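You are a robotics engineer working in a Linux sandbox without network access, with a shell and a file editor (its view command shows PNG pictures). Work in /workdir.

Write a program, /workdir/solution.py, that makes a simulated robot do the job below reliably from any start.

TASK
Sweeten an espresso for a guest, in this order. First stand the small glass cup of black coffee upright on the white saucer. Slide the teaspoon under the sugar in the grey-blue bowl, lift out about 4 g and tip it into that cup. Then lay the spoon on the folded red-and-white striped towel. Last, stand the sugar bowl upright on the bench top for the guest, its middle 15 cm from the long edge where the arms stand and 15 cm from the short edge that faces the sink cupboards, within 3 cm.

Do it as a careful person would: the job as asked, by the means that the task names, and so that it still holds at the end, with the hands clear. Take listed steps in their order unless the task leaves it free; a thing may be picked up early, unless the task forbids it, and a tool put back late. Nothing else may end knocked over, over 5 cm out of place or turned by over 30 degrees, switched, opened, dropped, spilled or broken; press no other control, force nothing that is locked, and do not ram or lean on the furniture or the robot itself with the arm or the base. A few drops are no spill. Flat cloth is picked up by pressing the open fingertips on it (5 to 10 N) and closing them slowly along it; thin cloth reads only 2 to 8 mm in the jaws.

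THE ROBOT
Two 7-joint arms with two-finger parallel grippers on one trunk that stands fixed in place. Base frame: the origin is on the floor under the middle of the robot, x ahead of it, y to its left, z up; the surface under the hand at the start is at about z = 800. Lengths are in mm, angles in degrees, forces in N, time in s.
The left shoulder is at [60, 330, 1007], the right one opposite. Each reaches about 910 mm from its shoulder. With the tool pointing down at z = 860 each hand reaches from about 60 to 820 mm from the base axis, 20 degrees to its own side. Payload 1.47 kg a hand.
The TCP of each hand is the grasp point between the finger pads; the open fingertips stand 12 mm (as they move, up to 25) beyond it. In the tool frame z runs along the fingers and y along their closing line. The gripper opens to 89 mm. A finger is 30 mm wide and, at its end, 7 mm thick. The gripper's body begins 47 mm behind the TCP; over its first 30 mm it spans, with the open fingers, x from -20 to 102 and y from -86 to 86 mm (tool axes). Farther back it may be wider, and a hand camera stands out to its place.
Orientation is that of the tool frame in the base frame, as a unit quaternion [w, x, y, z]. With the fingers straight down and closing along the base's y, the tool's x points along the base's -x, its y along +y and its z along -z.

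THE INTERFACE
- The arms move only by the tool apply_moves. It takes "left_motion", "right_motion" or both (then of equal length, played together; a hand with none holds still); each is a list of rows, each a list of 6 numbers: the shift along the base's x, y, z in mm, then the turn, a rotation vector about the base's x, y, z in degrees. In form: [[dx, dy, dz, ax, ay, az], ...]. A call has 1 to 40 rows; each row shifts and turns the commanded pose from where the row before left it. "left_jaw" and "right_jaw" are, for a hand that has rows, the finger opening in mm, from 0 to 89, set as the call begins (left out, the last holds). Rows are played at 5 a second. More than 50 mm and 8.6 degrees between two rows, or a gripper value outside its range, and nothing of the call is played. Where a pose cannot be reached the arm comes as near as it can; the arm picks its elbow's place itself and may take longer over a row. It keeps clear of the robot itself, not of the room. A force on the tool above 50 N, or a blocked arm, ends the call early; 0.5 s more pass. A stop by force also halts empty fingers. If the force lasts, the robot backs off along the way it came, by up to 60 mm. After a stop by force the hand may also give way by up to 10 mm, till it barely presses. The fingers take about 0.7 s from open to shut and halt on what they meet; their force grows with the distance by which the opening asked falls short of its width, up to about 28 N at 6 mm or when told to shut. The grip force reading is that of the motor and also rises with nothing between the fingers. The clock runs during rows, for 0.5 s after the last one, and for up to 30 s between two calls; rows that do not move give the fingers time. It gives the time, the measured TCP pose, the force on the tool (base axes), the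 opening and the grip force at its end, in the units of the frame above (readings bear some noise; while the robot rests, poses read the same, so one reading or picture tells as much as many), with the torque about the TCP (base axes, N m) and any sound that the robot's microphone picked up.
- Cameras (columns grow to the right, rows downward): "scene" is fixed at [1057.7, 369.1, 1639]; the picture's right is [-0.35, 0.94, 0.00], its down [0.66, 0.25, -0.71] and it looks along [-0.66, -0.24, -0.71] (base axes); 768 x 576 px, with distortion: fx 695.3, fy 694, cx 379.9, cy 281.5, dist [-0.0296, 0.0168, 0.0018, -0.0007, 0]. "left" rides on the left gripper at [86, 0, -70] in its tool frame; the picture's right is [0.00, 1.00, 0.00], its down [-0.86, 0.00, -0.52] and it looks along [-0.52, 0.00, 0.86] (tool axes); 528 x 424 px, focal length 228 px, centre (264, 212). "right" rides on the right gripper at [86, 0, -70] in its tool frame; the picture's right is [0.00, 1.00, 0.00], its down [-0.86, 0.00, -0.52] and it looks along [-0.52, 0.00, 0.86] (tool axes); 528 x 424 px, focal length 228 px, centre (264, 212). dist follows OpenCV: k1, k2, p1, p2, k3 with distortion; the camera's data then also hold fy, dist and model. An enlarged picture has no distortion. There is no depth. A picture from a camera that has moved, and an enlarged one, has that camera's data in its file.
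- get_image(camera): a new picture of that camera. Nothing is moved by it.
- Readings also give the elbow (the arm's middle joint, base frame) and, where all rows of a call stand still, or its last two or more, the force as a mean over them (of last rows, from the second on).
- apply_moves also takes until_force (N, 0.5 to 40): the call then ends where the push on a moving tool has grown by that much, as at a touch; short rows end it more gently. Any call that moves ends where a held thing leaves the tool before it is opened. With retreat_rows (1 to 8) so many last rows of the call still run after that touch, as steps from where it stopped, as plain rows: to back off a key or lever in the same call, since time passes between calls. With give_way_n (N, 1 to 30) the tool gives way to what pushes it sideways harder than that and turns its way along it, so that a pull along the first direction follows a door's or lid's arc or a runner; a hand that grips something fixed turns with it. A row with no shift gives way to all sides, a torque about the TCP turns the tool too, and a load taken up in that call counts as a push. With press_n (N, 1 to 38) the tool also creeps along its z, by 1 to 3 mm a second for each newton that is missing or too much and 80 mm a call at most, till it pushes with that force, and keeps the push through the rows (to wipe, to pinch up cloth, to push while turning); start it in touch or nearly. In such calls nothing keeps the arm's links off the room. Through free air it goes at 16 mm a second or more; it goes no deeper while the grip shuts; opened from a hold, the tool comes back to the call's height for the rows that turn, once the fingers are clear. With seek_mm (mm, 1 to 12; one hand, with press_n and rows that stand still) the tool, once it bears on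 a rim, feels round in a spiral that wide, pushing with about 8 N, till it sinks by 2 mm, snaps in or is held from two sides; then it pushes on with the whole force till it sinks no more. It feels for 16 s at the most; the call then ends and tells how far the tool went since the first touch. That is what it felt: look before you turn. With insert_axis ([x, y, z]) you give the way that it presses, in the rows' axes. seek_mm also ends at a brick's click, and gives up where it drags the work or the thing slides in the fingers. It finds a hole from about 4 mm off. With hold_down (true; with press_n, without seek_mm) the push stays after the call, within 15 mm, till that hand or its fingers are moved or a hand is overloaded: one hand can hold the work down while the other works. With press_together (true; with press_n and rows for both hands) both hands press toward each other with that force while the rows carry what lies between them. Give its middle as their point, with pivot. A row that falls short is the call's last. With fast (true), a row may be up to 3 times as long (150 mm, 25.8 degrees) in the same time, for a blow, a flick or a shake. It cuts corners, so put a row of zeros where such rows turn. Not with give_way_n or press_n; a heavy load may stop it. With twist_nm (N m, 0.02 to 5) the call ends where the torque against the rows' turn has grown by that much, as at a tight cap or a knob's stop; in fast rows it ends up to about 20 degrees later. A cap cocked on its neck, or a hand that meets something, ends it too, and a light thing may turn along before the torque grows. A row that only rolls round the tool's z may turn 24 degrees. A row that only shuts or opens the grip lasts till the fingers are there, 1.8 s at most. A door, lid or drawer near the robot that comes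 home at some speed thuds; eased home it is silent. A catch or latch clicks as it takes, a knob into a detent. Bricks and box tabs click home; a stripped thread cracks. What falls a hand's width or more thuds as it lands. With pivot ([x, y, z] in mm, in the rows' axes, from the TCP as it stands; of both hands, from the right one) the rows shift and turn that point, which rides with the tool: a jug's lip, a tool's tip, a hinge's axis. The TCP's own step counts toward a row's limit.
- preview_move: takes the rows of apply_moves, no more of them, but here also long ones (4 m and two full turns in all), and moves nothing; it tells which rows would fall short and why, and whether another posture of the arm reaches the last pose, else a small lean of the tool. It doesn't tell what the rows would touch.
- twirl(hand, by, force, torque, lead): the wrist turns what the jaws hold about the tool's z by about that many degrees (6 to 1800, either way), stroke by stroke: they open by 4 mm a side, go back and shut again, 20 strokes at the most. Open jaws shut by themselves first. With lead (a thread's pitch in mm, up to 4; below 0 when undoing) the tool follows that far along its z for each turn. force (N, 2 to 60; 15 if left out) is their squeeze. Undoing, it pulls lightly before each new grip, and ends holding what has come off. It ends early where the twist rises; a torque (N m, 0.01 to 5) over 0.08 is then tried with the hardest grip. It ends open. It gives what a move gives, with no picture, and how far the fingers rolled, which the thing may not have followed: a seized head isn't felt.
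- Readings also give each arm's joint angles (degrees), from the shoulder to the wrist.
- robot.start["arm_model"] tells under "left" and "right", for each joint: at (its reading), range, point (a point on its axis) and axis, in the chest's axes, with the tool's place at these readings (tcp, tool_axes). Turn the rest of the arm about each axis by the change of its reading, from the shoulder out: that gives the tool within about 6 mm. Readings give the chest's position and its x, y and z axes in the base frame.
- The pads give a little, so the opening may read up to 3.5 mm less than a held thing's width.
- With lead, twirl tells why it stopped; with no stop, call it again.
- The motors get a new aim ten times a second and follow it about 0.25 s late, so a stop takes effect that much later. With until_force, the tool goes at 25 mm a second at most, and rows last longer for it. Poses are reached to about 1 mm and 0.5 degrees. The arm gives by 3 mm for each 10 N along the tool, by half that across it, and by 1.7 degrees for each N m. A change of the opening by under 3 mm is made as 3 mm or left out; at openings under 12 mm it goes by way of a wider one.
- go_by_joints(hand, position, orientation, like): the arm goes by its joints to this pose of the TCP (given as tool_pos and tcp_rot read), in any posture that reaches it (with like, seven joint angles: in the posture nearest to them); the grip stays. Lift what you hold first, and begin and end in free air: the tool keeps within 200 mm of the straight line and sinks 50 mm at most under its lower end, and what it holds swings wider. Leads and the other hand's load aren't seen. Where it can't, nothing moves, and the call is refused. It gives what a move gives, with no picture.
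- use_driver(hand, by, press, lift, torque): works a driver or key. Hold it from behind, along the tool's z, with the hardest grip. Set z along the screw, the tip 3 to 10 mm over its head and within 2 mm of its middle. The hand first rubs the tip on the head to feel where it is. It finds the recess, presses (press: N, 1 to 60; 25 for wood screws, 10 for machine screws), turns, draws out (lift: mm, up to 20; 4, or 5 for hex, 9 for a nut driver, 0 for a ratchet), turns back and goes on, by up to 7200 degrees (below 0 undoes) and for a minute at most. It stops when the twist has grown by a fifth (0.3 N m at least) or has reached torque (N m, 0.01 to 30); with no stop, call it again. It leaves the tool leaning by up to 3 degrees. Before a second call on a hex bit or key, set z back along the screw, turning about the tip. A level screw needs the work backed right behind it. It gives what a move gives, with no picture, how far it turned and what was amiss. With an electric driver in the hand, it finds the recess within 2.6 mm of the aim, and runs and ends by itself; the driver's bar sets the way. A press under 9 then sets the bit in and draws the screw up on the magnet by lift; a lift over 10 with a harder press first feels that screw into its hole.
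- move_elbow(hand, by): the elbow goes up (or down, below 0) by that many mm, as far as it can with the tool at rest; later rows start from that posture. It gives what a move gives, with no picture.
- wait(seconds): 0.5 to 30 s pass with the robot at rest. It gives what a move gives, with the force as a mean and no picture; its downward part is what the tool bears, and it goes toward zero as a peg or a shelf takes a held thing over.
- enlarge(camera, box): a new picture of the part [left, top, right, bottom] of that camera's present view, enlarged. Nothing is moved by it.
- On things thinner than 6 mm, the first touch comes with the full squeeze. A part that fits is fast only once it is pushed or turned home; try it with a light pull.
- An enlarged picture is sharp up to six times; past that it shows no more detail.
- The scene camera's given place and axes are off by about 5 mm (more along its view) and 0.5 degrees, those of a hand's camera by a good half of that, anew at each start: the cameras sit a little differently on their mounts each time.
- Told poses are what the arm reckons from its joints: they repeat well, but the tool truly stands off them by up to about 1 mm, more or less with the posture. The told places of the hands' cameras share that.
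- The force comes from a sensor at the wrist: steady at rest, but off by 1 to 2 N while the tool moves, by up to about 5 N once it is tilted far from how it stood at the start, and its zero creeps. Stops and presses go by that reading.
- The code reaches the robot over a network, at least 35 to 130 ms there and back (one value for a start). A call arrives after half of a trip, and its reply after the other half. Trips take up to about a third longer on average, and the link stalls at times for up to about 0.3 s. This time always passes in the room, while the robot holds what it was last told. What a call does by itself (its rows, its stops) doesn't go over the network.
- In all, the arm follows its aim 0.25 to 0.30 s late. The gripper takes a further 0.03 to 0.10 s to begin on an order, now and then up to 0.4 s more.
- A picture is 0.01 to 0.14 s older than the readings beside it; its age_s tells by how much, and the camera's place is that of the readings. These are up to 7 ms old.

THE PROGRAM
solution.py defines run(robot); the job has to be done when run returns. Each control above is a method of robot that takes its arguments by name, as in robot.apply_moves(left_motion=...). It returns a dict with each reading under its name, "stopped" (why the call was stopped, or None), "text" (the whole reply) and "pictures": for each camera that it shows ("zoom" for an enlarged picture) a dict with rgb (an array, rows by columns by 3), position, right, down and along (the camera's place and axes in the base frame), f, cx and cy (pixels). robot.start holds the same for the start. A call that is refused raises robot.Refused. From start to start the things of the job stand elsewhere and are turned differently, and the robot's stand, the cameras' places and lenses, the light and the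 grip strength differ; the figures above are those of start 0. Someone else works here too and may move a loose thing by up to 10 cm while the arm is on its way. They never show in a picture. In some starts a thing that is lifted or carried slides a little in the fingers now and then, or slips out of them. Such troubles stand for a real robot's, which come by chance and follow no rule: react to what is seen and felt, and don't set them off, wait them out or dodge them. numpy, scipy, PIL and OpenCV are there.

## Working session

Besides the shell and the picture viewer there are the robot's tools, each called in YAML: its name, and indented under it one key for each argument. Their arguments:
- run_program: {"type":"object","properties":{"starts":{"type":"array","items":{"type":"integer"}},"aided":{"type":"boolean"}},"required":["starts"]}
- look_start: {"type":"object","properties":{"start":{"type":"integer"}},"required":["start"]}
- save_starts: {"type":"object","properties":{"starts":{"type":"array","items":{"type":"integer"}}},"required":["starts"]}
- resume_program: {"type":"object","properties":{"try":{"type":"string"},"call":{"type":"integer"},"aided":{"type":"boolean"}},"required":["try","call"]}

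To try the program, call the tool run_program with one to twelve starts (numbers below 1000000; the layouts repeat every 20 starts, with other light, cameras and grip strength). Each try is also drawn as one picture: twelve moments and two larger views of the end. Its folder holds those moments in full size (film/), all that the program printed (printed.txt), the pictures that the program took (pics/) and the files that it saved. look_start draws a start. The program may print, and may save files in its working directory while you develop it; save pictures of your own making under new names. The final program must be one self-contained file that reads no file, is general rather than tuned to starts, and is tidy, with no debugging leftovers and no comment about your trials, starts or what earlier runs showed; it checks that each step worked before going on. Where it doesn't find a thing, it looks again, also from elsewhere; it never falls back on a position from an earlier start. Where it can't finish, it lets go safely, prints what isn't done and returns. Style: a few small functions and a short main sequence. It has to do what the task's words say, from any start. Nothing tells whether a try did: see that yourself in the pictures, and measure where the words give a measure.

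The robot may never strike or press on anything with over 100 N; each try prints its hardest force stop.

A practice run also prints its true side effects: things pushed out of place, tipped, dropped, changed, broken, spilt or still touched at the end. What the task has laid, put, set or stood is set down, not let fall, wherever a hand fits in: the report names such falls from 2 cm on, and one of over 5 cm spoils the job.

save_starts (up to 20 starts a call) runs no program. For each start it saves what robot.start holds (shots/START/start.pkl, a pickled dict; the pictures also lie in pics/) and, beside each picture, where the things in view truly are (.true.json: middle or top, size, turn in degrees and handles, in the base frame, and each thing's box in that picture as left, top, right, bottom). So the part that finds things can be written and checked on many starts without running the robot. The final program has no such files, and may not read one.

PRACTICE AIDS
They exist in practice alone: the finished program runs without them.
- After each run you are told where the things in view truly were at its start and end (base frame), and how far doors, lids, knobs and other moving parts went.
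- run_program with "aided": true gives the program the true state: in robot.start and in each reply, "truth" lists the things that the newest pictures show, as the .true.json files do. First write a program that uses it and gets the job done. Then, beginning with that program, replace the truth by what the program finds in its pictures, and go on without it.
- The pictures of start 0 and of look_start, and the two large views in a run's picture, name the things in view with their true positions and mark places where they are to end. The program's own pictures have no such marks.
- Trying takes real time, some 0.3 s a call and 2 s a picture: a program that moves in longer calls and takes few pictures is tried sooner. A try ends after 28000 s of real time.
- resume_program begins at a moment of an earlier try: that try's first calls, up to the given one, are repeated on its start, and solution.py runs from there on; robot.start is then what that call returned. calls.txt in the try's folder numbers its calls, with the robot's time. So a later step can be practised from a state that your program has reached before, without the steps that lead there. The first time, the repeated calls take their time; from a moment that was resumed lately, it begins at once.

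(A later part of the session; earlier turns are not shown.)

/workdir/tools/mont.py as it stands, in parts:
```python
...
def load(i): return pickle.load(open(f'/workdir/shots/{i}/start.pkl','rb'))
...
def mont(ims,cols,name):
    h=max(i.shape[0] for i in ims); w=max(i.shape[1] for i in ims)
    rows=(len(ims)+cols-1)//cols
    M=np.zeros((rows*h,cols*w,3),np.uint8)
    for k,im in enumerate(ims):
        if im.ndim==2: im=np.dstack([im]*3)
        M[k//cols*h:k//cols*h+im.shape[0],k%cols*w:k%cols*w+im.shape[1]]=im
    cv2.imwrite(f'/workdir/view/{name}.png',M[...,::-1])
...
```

View /workdir/view/scene0.png

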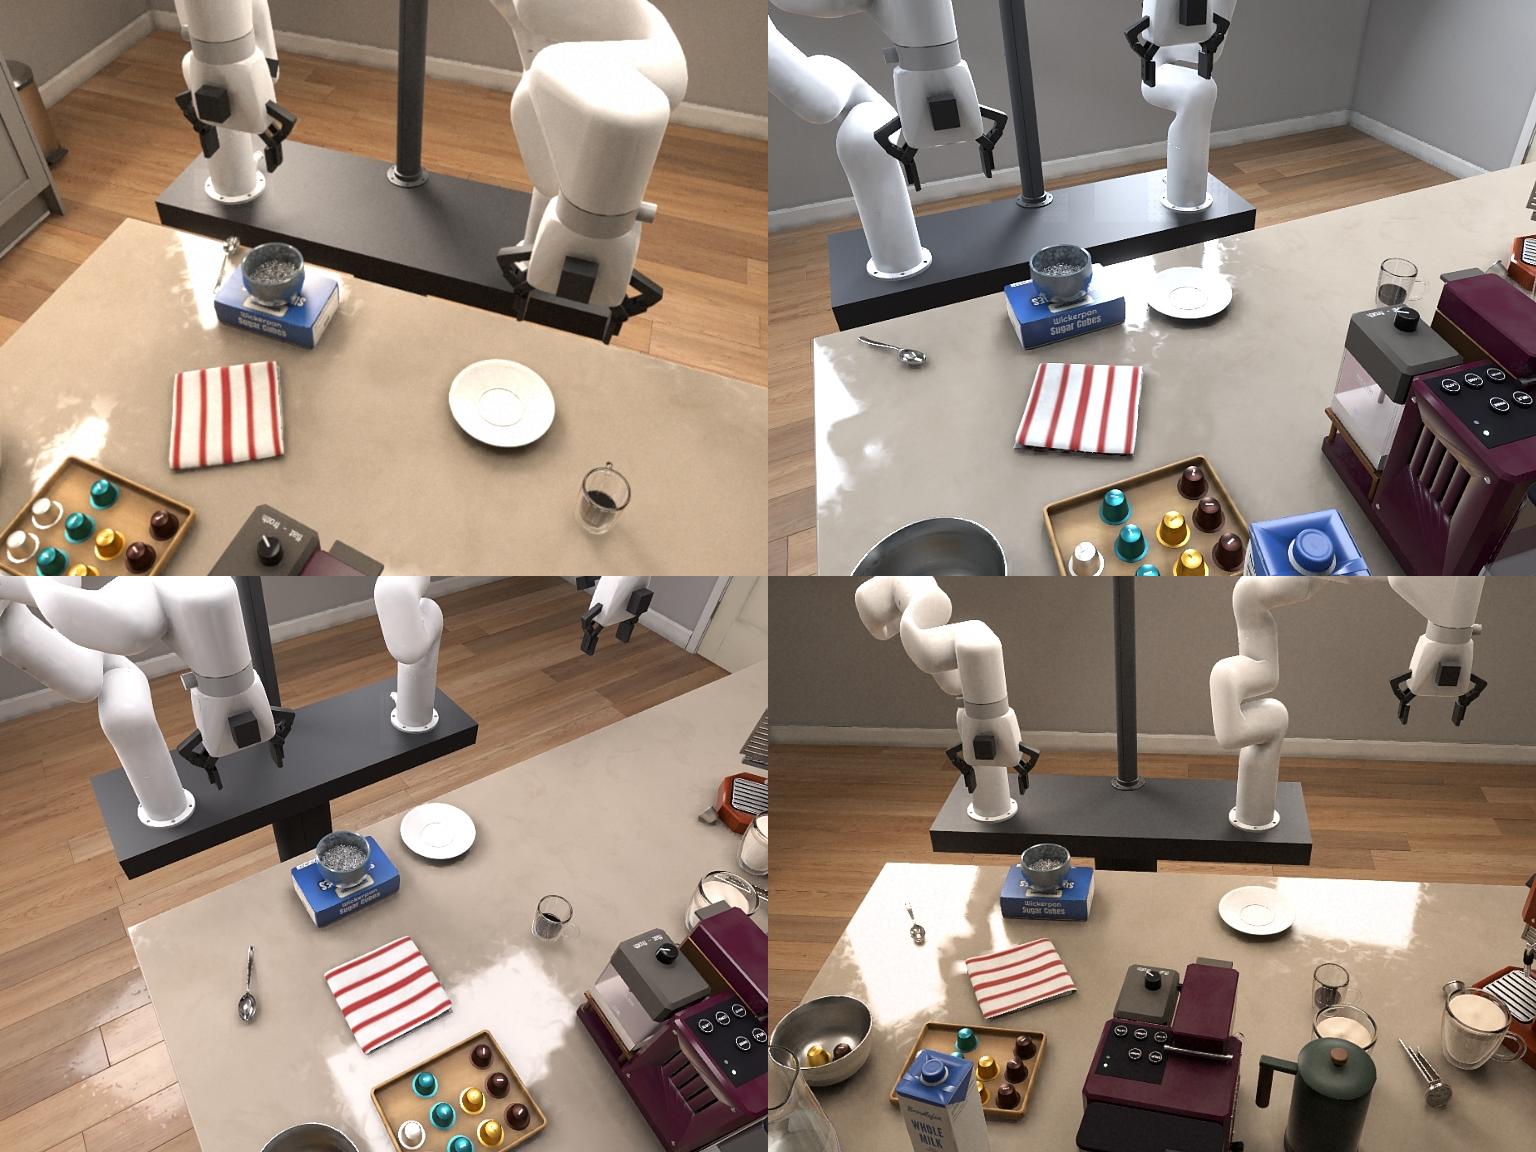

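View /workdir/view/scene4.png

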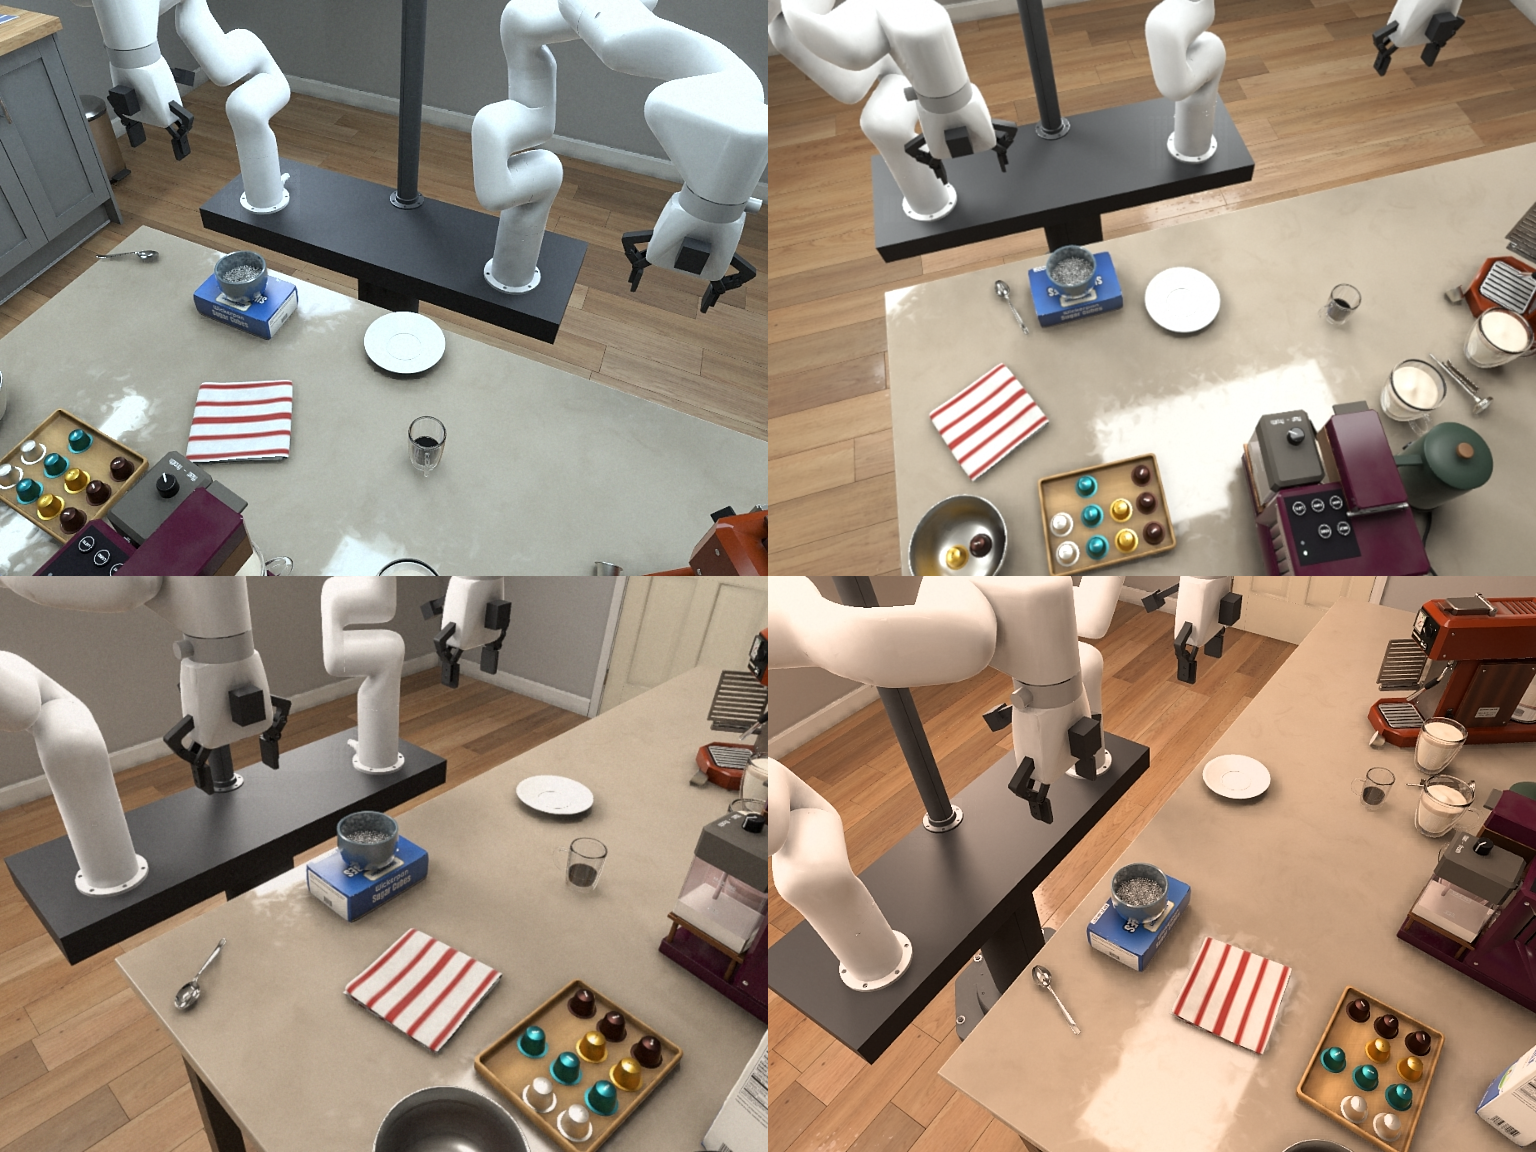

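View /workdir/view/scene16.png

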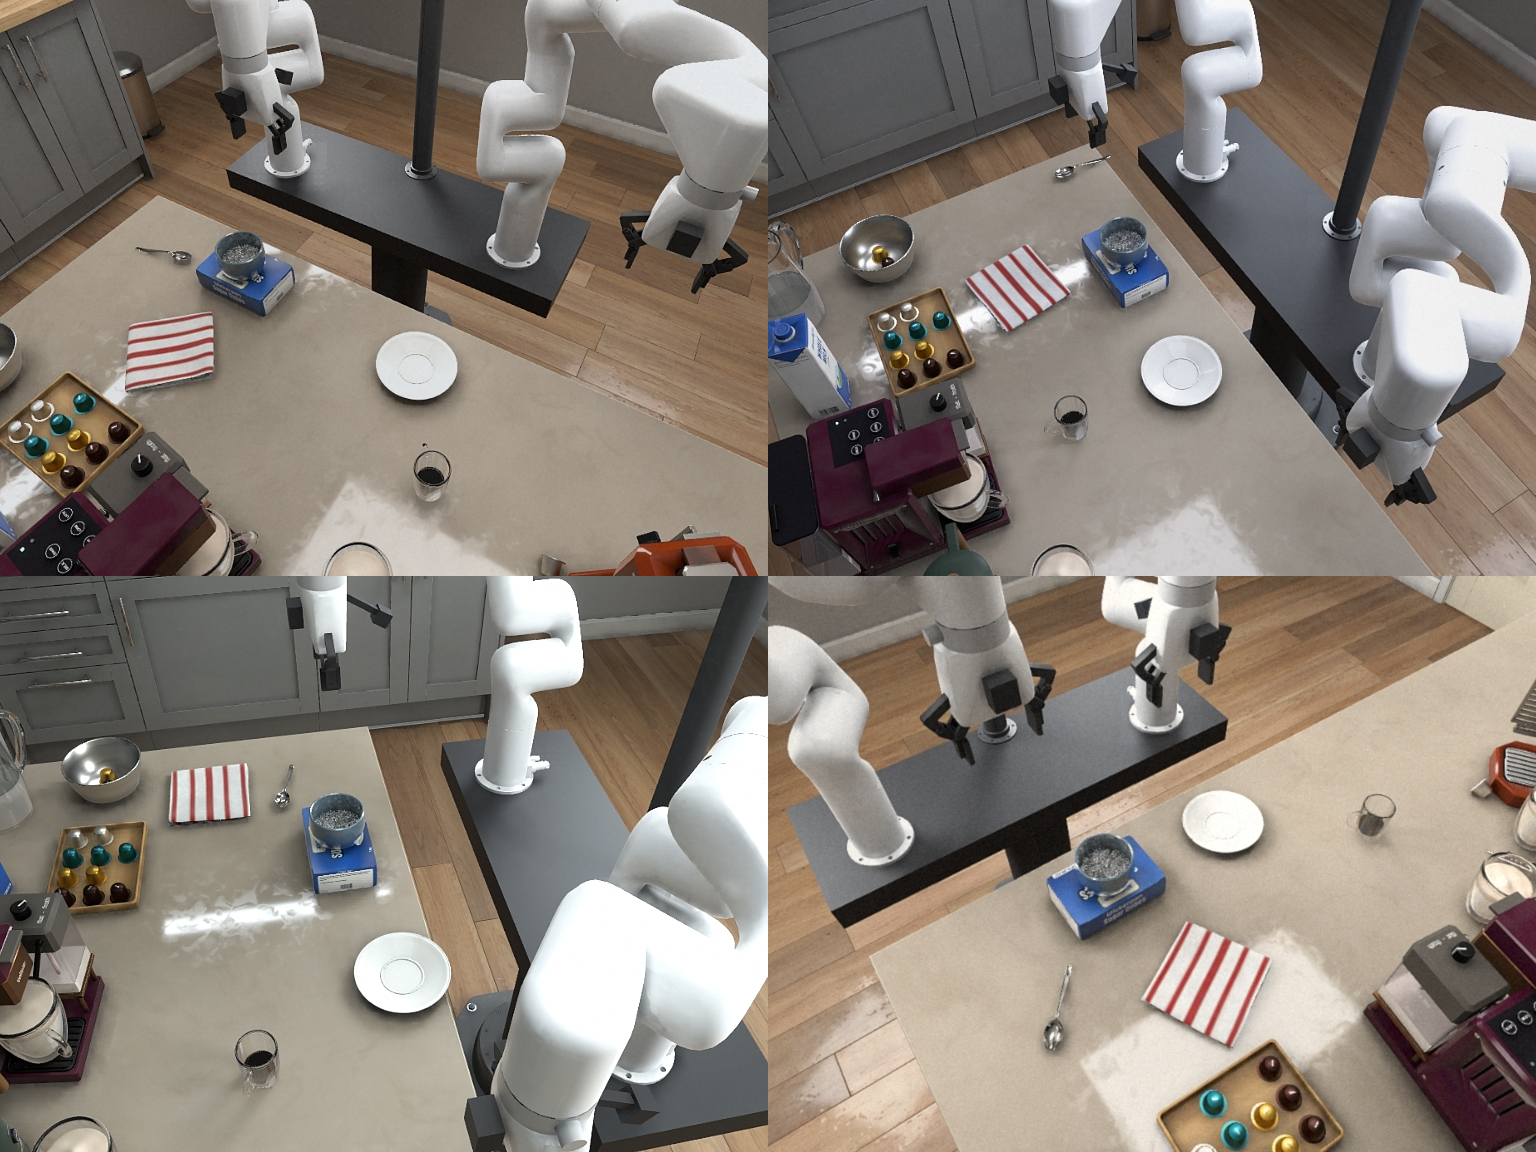

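```bash
cd /workdir && python3 -c "
import sys; sys.path.insert(0,'tools')
from mont import *
mont([cv2.resize(load(i)['pictures']['right']['rgb'],None,fx=0.75,fy=0.75,interpolation=cv2.INTER_AREA) for i in range(20)],5,'right')
mont([cv2.resize(load(i)['pictures']['left']['rgb'],None,fx=0.75,fy=0.75,interpolation=cv2.INTER_AREA) for i in range(20)],5,'left')
mont([cv2.resize(load(i)['pictures']['scene']['rgb'],None,fx=0.6,fy=0.6,interpolation=cv2.INTER_AREA) for i in range(8,16)],4,'scene8')
"
```

```text
(no output)
```

View /workdir/view/right.png

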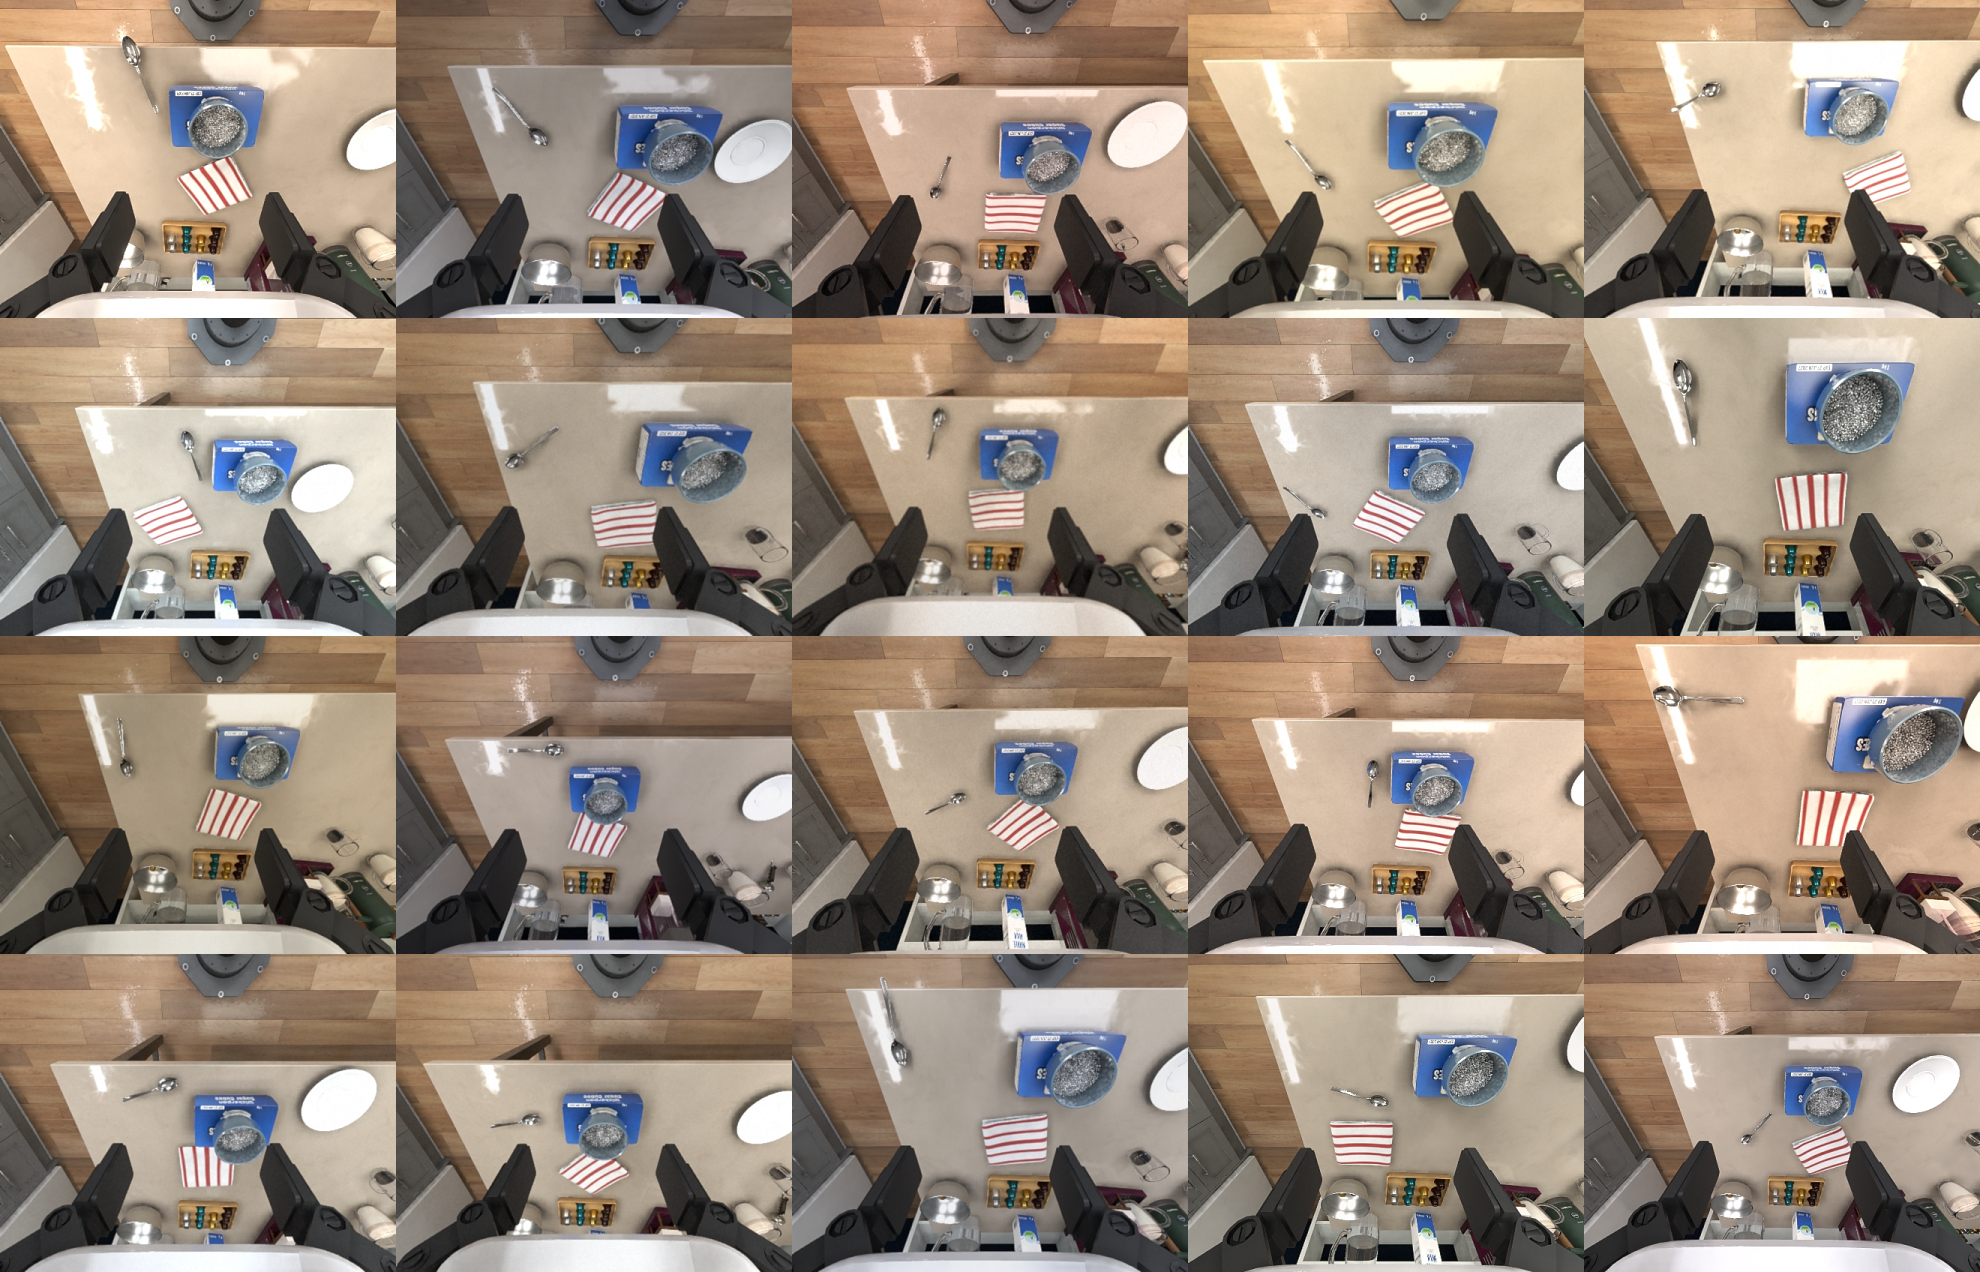

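View /workdir/view/scene8.png

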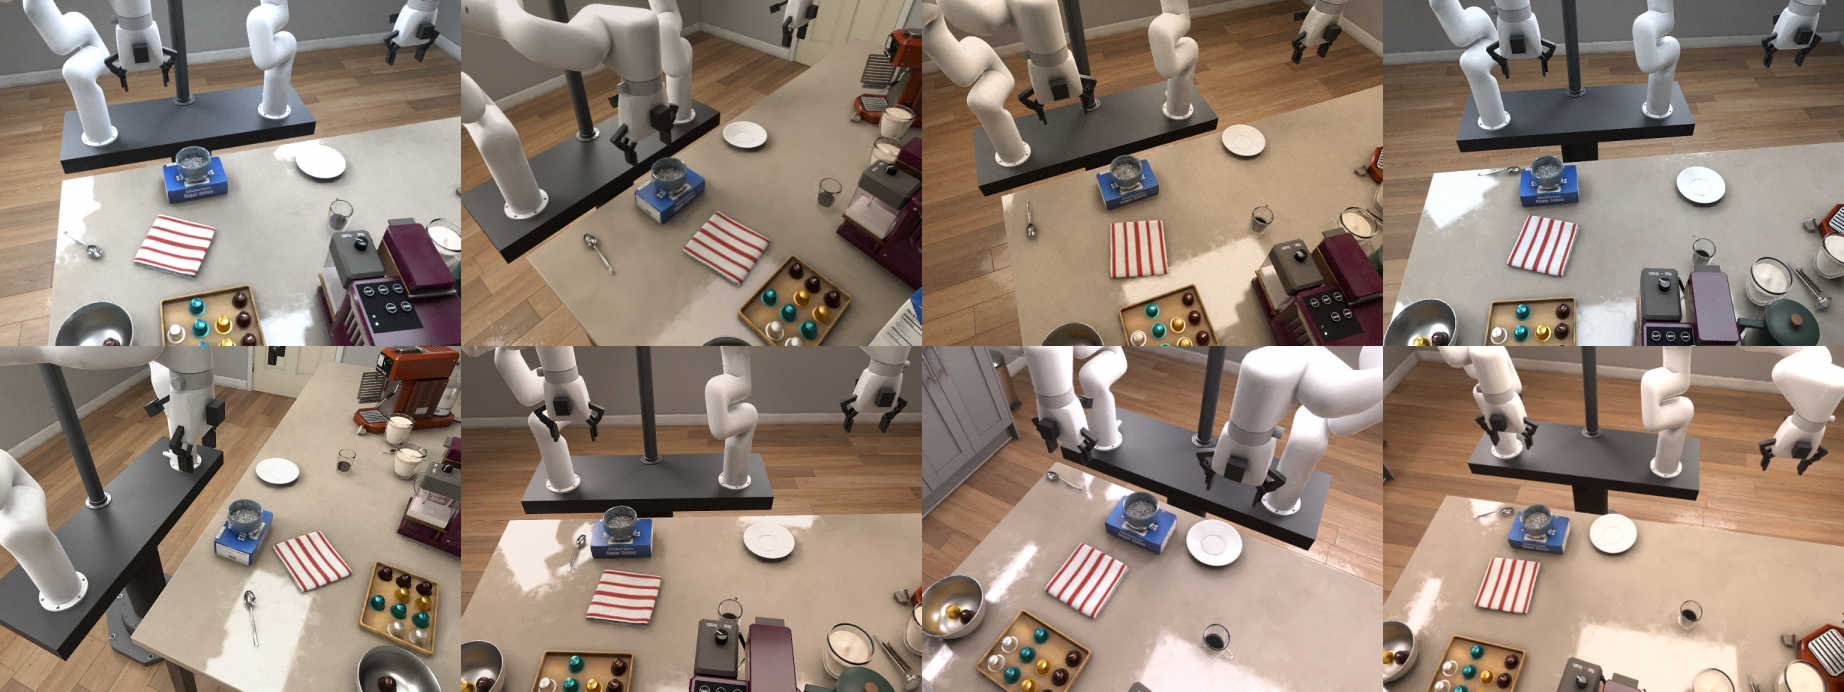

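```bash
cd /workdir && cat > tools/base.py <<'E'
import numpy as np, cv2, pickle, time
from scipy.spatial.transform import Rotation as Rot

DOWN = np.diag([-1.0, 1.0, -1.0])
def rz(a): return Rot.from_euler('z', a, degrees=True).as_matrix()
def ry(a): return Rot.from_euler('y', a, degrees=True).as_matrix()
def rx(a): return Rot.from_euler('x', a, degrees=True).as_matrix()
def quat(R):
    q = Rot.from_matrix(R).as_quat(); return [float(q[3]), float(q[0]), float(q[1]), float(q[2])]

class Bot:
    def __init__(s, robot):
        s.r = robot; s.last = dict(robot.start); s.n = 0
    def pose(s, h):
        w, x, y, z = s.last[h + '_tcp_rot']
        return np.array(s.last[h + '_tool_pos'], float), Rot.from_quat([x, y, z, w]).as_matrix()
    def call(s, name, **k):
        out = getattr(s.r, name)(**k); s.last.update(out); return out
    def path(s, h, poses, step=40, turn=8, jaw=None, still=0, **k):
        p, R = s.pose(h); rows = []
        for q, Q in poses:
            q = p if q is None else np.array(q, float); Q = R if Q is None else Q
            d = q - p; w = Rot.from_matrix(Q @ R.T).as_rotvec(degrees=True)
            n = max(1, int(np.ceil(max(np.linalg.norm(d) / step, np.linalg.norm(w) / turn))))
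            rows += [[*(d / n), *(w / n)]] * n; p, R = q, Q
        rows += [[0.0] * 6] * still
        for i in range(0, len(rows), 40):
            a = {h + '_motion': [[float(v) for v in r] for r in rows[i:i + 40]]}
            if jaw is not None: a[h + '_jaw'] = float(jaw)
            out = s.call('apply_moves', **a, **k)
            if out['stopped']: print('stopped', out['stopped']); break
        return out
    def move(s, h, p=None, R=None, **k): return s.path(h, [(p, R)], **k)
    def jaw(s, h, w, n=4): return s.call('apply_moves', **{h + '_motion': [[0.0] * 6] * n, h + '_jaw': float(w)})
    def pic(s, cam): return s.call('get_image', camera=cam)['pictures'][cam]
    def zoom(s, cam, box): return s.call('enlarge', camera=cam, box=[int(v) for v in box])['pictures']['zoom']

def project(c, P):
    d = np.asarray(P, float) - c['position']
    z = d @ c['along']; x = d @ c['right'] / z; y = d @ c['down'] / z
    if c.get('dist') is not None:
        k1, k2, p1, p2, k3 = c['dist']; r = x * x + y * y; g = 1 + k1 * r + k2 * r * r + k3 * r ** 3
        x, y = x * g + 2 * p1 * x * y + p2 * (r + 2 * x * x), y * g + p1 * (r + 2 * y * y) + 2 * p2 * x * y
    return np.stack([c['cx'] + c['f'] * x, c['cy'] + c.get('fy', c['f']) * y], -1)

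def zoom_at(b, cam, c, P, rad):
    u, v = project(c, P); r = c['f'] * rad / ((np.asarray(P) - c['position']) @ c['along'])
    H, W = c['rgb'].shape[:2]
    return b.zoom(cam, [max(0, u - r * W / H), max(0, v - r), min(W, u + r * W / H), min(H, v + r)])
def things(out):
    t = out['truth']; t = t['things'] if isinstance(t, dict) else t
    return {x['name']: x for x in t}
E
cat > tools/mk.sh <<'E'
#!/bin/bash
cat /workdir/tools/base.py "$@" > /workdir/solution.py
E
chmod +x tools/mk.sh; mkdir -p exp; cat > exp/e1.py <<'E'
def run(robot):
    b = Bot(robot); T = things(robot.start)
    print(list(T))
    t0 = time.time()
    bowl = np.array(T['sugar bowl']['centre']); sp = np.array(T['teaspoon']['centre']); cup = np.array(T['small glass cup']['centre']); sa = np.array(T['saucer']['centre'])
    sc = robot.start['pictures']['scene']
    for P, r in ((bowl, 70), (sp, 70), (cup, 70), (sa, 80)):
        z = zoom_at(b, 'scene', sc, P, r); print({k: (v if k != 'rgb' else v.shape) for k, v in z.items()}, b.last['t'])
    o = b.move('right', bowl + [30, 0, 100], DOWN); print(o['text']); print(o.keys(), list(o['pictures']), time.time() - t0)
    c = b.pic('right'); print(b.last['text']); z = zoom_at(b, 'right', c, bowl, 60)
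    print({k: (v if k != 'rgb' else v.shape) for k, v in z.items()})
    b.move('right', sp + [60, 0, 180], DOWN); b.move('right', sp + [60, 0, 100], DOWN)
    c = b.pic('right'); zoom_at(b, 'right', c, sp, 80)
    b.move('right', sp + [0, -40, 180], rz(-75) @ DOWN)
    b.move('right', sp + [20, -70, 60], rz(-75) @ DOWN)
    c = b.pic('right'); zoom_at(b, 'right', c, sp, 70)
    b.move('left', cup + [0, 0, 110], DOWN)
    c = b.pic('left'); zoom_at(b, 'left', c, cup, 60)
    b.move('left', cup + [86, 0, 130], DOWN)
    c = b.pic('left'); zoom_at(b, 'left', c, cup, 60)
    b.move('left', sa + [0, 0, 140], DOWN)
    c = b.pic('left'); zoom_at(b, 'left', c, sa, 90)
    print(b.r.preview_move(left_motion=[[600, 0, 0, 0, 0, 0]]))
    print(time.time() - t0, b.last['t'])
E
tools/mk.sh exp/e1.py
```

```text
(no output)
```

run_program:
  starts: [0]
  aided: true

```text
start 0: the program ran to its end; ended at 14 s after 25 calls; force stops 0; side effects: none; picture: runs/002_start0/film.png
truly, at the start (base frame, mm): small glass cup middle [565.0, 483.0, 838.0], turned 179.0 degrees; saucer middle [457.0, 331.0, 810.0], turned 73.0 degrees; teaspoon middle [334.0, -188.0, 807.0], turned -165.0 degrees; sugar bowl middle [400.0, -50.0, 883.0], turned -90.0 degrees; folded tea towel middle [604.0, -31.0, 808.0], turned -61.0 degrees; coffee bench front top [420.0, 520.0, 800.0], turned -90.0 degrees; sugar box middle [400.0, -50.0, 827.0], turned -90.0 degrees; double-wall glass mug middle [807.0, 463.0, 852.0], turned -6.0 degrees; froth dial middle [842.0, 186.0, 1029.0], turned to 60.0 degrees (shut -60.0, open 60.0); used vanilla coffee capsule middle [617.0, 687.0, 814.0], turned -86.0 degrees; milk container lid middle [851.0, 179.0, 951.0], turned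 -98.0 degrees; frother button middle [874.0, 412.0, 866.0], slid to -0.0 (shut 0.0, open 2.0); latte machine capsule lid middle [903.0, 256.0, 1044.0], turned to -0.0 degrees (shut 0.0, open 85.0); double-wall glass mug middle [855.0, 273.0, 877.0], turned 136.0 degrees; double-wall glass mug middle [752.0, 684.0, 852.0], turned 56.0 degrees; clear milk container middle [852.0, 179.0, 924.0], turned -98.0 degrees
truly, at the end (base frame, mm): small glass cup middle [565.0, 483.0, 838.0], turned 179.0 degrees; saucer middle [457.0, 331.0, 810.0], turned 73.0 degrees; teaspoon middle [334.0, -188.0, 807.0], turned -165.0 degrees; sugar bowl middle [400.0, -50.0, 883.0], turned -90.0 degrees; folded tea towel middle [604.0, -31.0, 808.0], turned -61.0 degrees; coffee bench front top [420.0, 520.0, 800.0], turned -90.0 degrees; sugar box middle [400.0, -50.0, 827.0], turned -90.0 degrees; double-wall glass mug middle [807.0, 463.0, 852.0], turned -6.0 degrees; used vanilla coffee capsule middle [617.0, 687.0, 814.0], turned -86.0 degrees; froth dial middle [842.0, 186.0, 1029.0], turned to 60.0 degrees (shut -60.0, open 60.0); double-wall glass mug middle [855.0, 273.0, 877.0], turned 136.0 degrees; milk container lid middle [851.0, 179.0, 951.0], turned -98.0 degrees; black drip tray middle [866.0, 261.0, 815.0], turned -98.0 degrees; decaf coffee capsule middle [774.0, -116.0, 818.0], turned 55.0 degrees
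truly, parts that move: froth dial turns from -60 (shut) to 60 (open) degrees: 60 at the start, 60 to 60 on the way, 60 at the end; frother button slides from 0 (shut) to 2 (open) mm: -0 at the start, -0 to -0 on the way, -0 at the end; latte machine capsule lid turns from 0 (shut) to 85 (open) degrees: -0 at the start, -0 to -0 on the way, -0 at the end; steam machine power switch turns from -22 (shut) to 22 (open) degrees: 22 at the start, 22 to 22 on the way, 22 at the end
, 3)}
{'stopped': None, 'text': 'left hand would fall short: row 1 (row 1: the arm is stretched; short by 300.0 mm and 0.0 degrees; no clear posture reaches the last pose from here)', 'left hand would fall short': 'row 1 (row 1: the arm is stretched; short by 300.0 mm and 0.0 degrees; no clear posture reaches the last pose from here)', 'truth': [{'name': 'small glass cup', 'centre': [565.0, 483.0, 838.0], 'size': [82.0, 56.0, 76.0], 'yaw': 179.0, 'tilt': 0, 'foot_top_z': [800.0, 876.0]}, {'name': 'saucer', 'centre': [457.0, 331.0, 810.0], 'size': [150.0, 148.0, 20.0], 'yaw': 73.0, 'tilt': 0, 'foot_top_z': [800.0, 820.0]}, {'name': 'teaspoon', 'centre': [334.0, -188.0, 807.0], 'size': [140.0, 29.0, 14.0], 'yaw': -165.0, 'tilt': 0, 'foot_top_z': [800.0, 814.0], 'handles': [[353.0, -183.0, 807.0]]}, {'name': 'sugar bowl', 'centre': [400.0, -50.0, 883.0], 'size': [96.0, 94.0, 58.0], 'yaw': -90.0, 'tilt': 0, 'foot_top_z': [854.0, 912.0]}, {'name': 'folded tea towel', 'centre': [604.0, -31.0, 808.0], 'size': [158.0, 164.0, 17.0], 'yaw': -61.0, 'tilt': 0, 'foot_top_z': [799.0, 817.0]}, {'name': 'coffee bench front', 'top': [420.0, 520.0, 800.0], 'size': [1800.0, 250.0], 'yaw': -90.0}, {'name': 'sugar box', 'centre': [400.0, -50.0, 827.0], 'size': [170.0, 112.0, 54.0], 'yaw': -90.0, 'tilt': 0, 'foot_top_z':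 [800.0, 854.0]}, {'name': 'double-wall glass mug', 'centre': [807.0, 463.0, 852.0], 'size': [127.0, 91.0, 104.0], 'yaw': -6.0, 'tilt': 0, 'foot_top_z': [800.0, 904.0]}, {'name': 'used vanilla coffee capsule', 'centre': [617.0, 687.0, 814.0], 'size': [37.0, 37.0, 26.0], 'yaw': -86.0, 'tilt': 107, 'foot_top_z': [790.0, 839.0]}, {'name': 'froth dial', 'centre': [842.0, 186.0, 1029.0], 'handles': [[842.0, 186.0, 1030.0]], 'moves': 'turns', 'axis': [0.0, 0.0, 1.0], 'pivot': [842.0, 186.0, 1021.0], 'now': 60.0, 'shut_open': [-60.0, 60.0]}, {'name': 'double-wall glass mug', 'centre': [855.0, 273.0, 877.0], 'size': [127.0, 91.0, 104.0], 'yaw': 136.0, 'tilt': 0, 'foot_top_z': [824.0, 929.0]}, {'name': 'milk container lid', 'centre': [851.0, 179.0, 951.0], 'size': [71.0, 101.0, 139.0], 'yaw': -98.0, 'tilt': 0, 'foot_top_z': [882.0, 1021.0]}, {'name': 'black drip tray', 'centre': [866.0, 261.0, 815.0], 'size': [84.0, 94.0, 19.0], 'yaw': -98.0, 'tilt': 0, 'foot_top_z': [806.0, 824.0]}, {'name': 'decaf coffee capsule', 'centre': [774.0, -116.0, 818.0], 'size': [37.0, 37.0, 26.0], 'yaw': 55.0, 'tilt': 0, 'foot_top_z': [805.0, 830.0]}], 'pictures': {}}
19.34842538833618 13.6
```

```bash
cd /workdir; ls runs/002_start0 runs/002_start0/pics | tr '\n' ' '; cut -c1-400 runs/002_start0/printed.txt | head -70; cat runs/002_start0/calls.txt | cut -c1-150
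```

```text
runs/002_start0: calls.txt film film.png pics printed.txt solution.py  runs/002_start0/pics: 000_left.json 000_left.png 000_right.json 000_right.png 000_scene.json 000_scene.png 001_zoom.json 001_zoom.png 002_zoom.json 002_zoom.png 003_zoom.json 003_zoom.png 004_zoom.json 004_zoom.png 006_right.json 006_right.png 007_zoom.json 007_zoom.png 010_right.json 010_right.png 011_zoom.json 011_zoom.png 015_right.json 015_right.png 016_zoom.json 016_zoom.png 018_left.json 018_left.png 019_zoom.json 019_zoom.png 021_left.json 021_left.png 022_zoom.json 022_zoom.png 025_left.json 025_left.png 026_zoom.json 026_zoom.png ['small glass cup', 'saucer', 'teaspoon', 'sugar bowl', 'folded tea towel', 'coffee bench front', 'sugar box', 'double-wall glass mug', 'froth dial', 'used vanilla coffee capsule', 'milk container lid', 'frother button', 'latte machine capsule lid', 'clear milk container']
{'position': array([1057.7,  369.1, 1639. ]), 'right': array([-0.3466,  0.938 ,  0.    ]), 'down': array([ 0.6646,  0.2456, -0.7057]), 'along': array([-0.6619, -0.2446, -0.7085]), 'f': 4386.7, 'cx': 1062.2, 'cy': 320.2, 'age_s': 0.073, 'rgb': (576, 768, 3)} 0.0
{'position': array([1057.7,  369.1, 1639. ]), 'right': array([-0.3466,  0.938 ,  0.    ]), 'down': array([ 0.6646,  0.2456, -0.7057]), 'along': array([-0.6619, -0.2446, -0.7085]), 'f': 4919.0, 'cx': 1495.8, 'cy': 416.5, 'age_s': 0.076, 'rgb': (576, 768, 3)} 0.0
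{'position': array([1057.7,  369.1, 1639. ]), 'right': array([-0.3466,  0.938 ,  0.    ]), 'down': array([ 0.6646,  0.2456, -0.7057]), 'along': array([-0.6619, -0.2446, -0.7085]), 'f': 3495.9, 'cx': -734.6, 'cy': -784.4, 'age_s': 0.08, 'rgb': (576, 768, 3)} 0.0
{'position': array([1057.7,  369.1, 1639. ]), 'right': array([-0.3466,  0.938 ,  0.    ]), 'down': array([ 0.6646,  0.2456, -0.7057]), 'along': array([-0.6619, -0.2446, -0.7085]), 'f': 3555.4, 'cx': -229.6, 'cy': -340.7, 'age_s': 0.093, 'rgb': (576, 768, 3)} 0.0
t: 1.7
left_tool_pos: [498.9, 383.8, 1062.3]
left_tcp_rot: [0.0, 0.0, 1.0, 0.0]
left_force: [-0.3, -0.1, 0.3]
left_wrist_torque: [0.01, -0.02, 0.0]
left_width: 88.9
left_grip_force: 0.0
left_joint angles: [-86.7, -23.9, 66.4, 108.3, 21.9, 82.3, 154.6]
left_elbow: [102.0, 227.9, 1282.9]
right_tool_pos: [430.6, -49.7, 982.7]
right_tcp_rot: [-0.001, 0.0, 1.0, -0.001]
right_force: [-0.5, 0.0, 0.0]
right_wrist_torque: [-0.01, -0.07, 0.0]
right_width: 88.9
right_grip_force: 0.0
right_joint angles: [42.7, -1.4, -5.5, 115.9, -0.2, 65.6, -142.8]
right_elbow: [97.2, -302.9, 1301.0]
right joints allow a turn about the tool's z of: [310.0, -30.0]
chest position: [-0.1, -0.1, 1007.0]
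chest axes: [[1.0, 0.0, 0.0001], [0.0, 1.0, 0.0], [-0.0001, 0.0, 1.0]]
dict_keys(['stopped', 'text', 't', 'left_tool_pos', 'left_tcp_rot', 'left_force', 'left_wrist_torque', 'left_width', 'left_grip_force', 'left_joint angles', 'left_elbow', 'right_tool_pos', 'right_tcp_rot', 'right_force', 'right_wrist_torque', 'right_width', 'right_grip_force', 'right_joint angles', 'right_elbow', "right joints allow a turn about the tool's z of", 'chest position', 'chest axes', 't
taken
{'position': array([ 345. ,  -49. , 1051.9]), 'right': array([ 5.e-04,  1.e+00, -3.e-03]), 'down': array([0.8568, 0.0011, 0.5157]), 'along': array([ 0.5157, -0.0028, -0.8568]), 'f': 612.5, 'cx': 268.0, 'cy': 356.7, 'age_s': 0.027, 'rgb': (424, 528, 3)}
{'stopped': None, 'text': 'left hand would fall short: row 1 (row 1: the arm is stretched; short by 300.0 mm and 0.0 degrees; no clear posture reaches the last pose from here)', 'left hand would fall short': 'row 1 (row 1: the arm is stretched; short by 300.0 mm and 0.0 degrees; no clear posture reaches the last pose from here)', 'truth': [{'name': 'small glass cup', 'centre': [565.0, 483.0, 838.0
19.34842538833618 13.6
1 0.1 s enlarge
2 0.1 s enlarge
3 0.2 s enlarge
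4 0.3 s enlarge
5 1.7 s apply_moves
6 1.7 s get_image
7 1.8 s enlarge
8 3.1 s apply_moves
9 4.3 s apply_moves
10 4.3 s get_image
11 4.4 s enlarge
12 7.0 s apply_moves
13 8.3 s apply_moves
14 8.4 s get_image
15 8.5 s enlarge
16 10.0 s apply_moves
17 10.1 s get_image
18 10.2 s enlarge
19 11.3 s apply_moves
20 11.4 s get_image
21 11.4 s enlarge
22 13.6 s apply_moves
23 13.6 s get_image
24 13.7 s enlarge
25 13.7 s preview_move
```

```bash
cd /workdir && cat > tools/m.py <<'E'
import sys, glob, cv2
sys.path.insert(0,'/workdir/tools')
from mont import mont
# usage: m.py name cols scale files...
name,cols,sc=sys.argv[1],int(sys.argv[2]),float(sys.argv[3])
ims=[]
for f in sys.argv[4:]:
    im=cv2.imread(f)[...,::-1].copy(); im=cv2.resize(im,None,fx=sc,fy=sc,interpolation=cv2.INTER_AREA if sc<1 else cv2.INTER_CUBIC)
    cv2.putText(im,'/'.join(f.split('/')[-3:]).replace('/pics','').replace('.png',''),(3,12),0,0.4,(255,255,0),1); ims.append(im)
mont(ims,cols,name)
E
cd runs/002_start0/pics; python3 /workdir/tools/m.py a 2 0.8 00[1-4]_zoom.png;  python3 /workdir/tools/m.py b 3 1 007_zoom.png 011_zoom.png 016_zoom.png 019_zoom.png 022_zoom.png 026_zoom.png 015_right.png 018_left.png 021_left.png
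```

```text
(no output)
```

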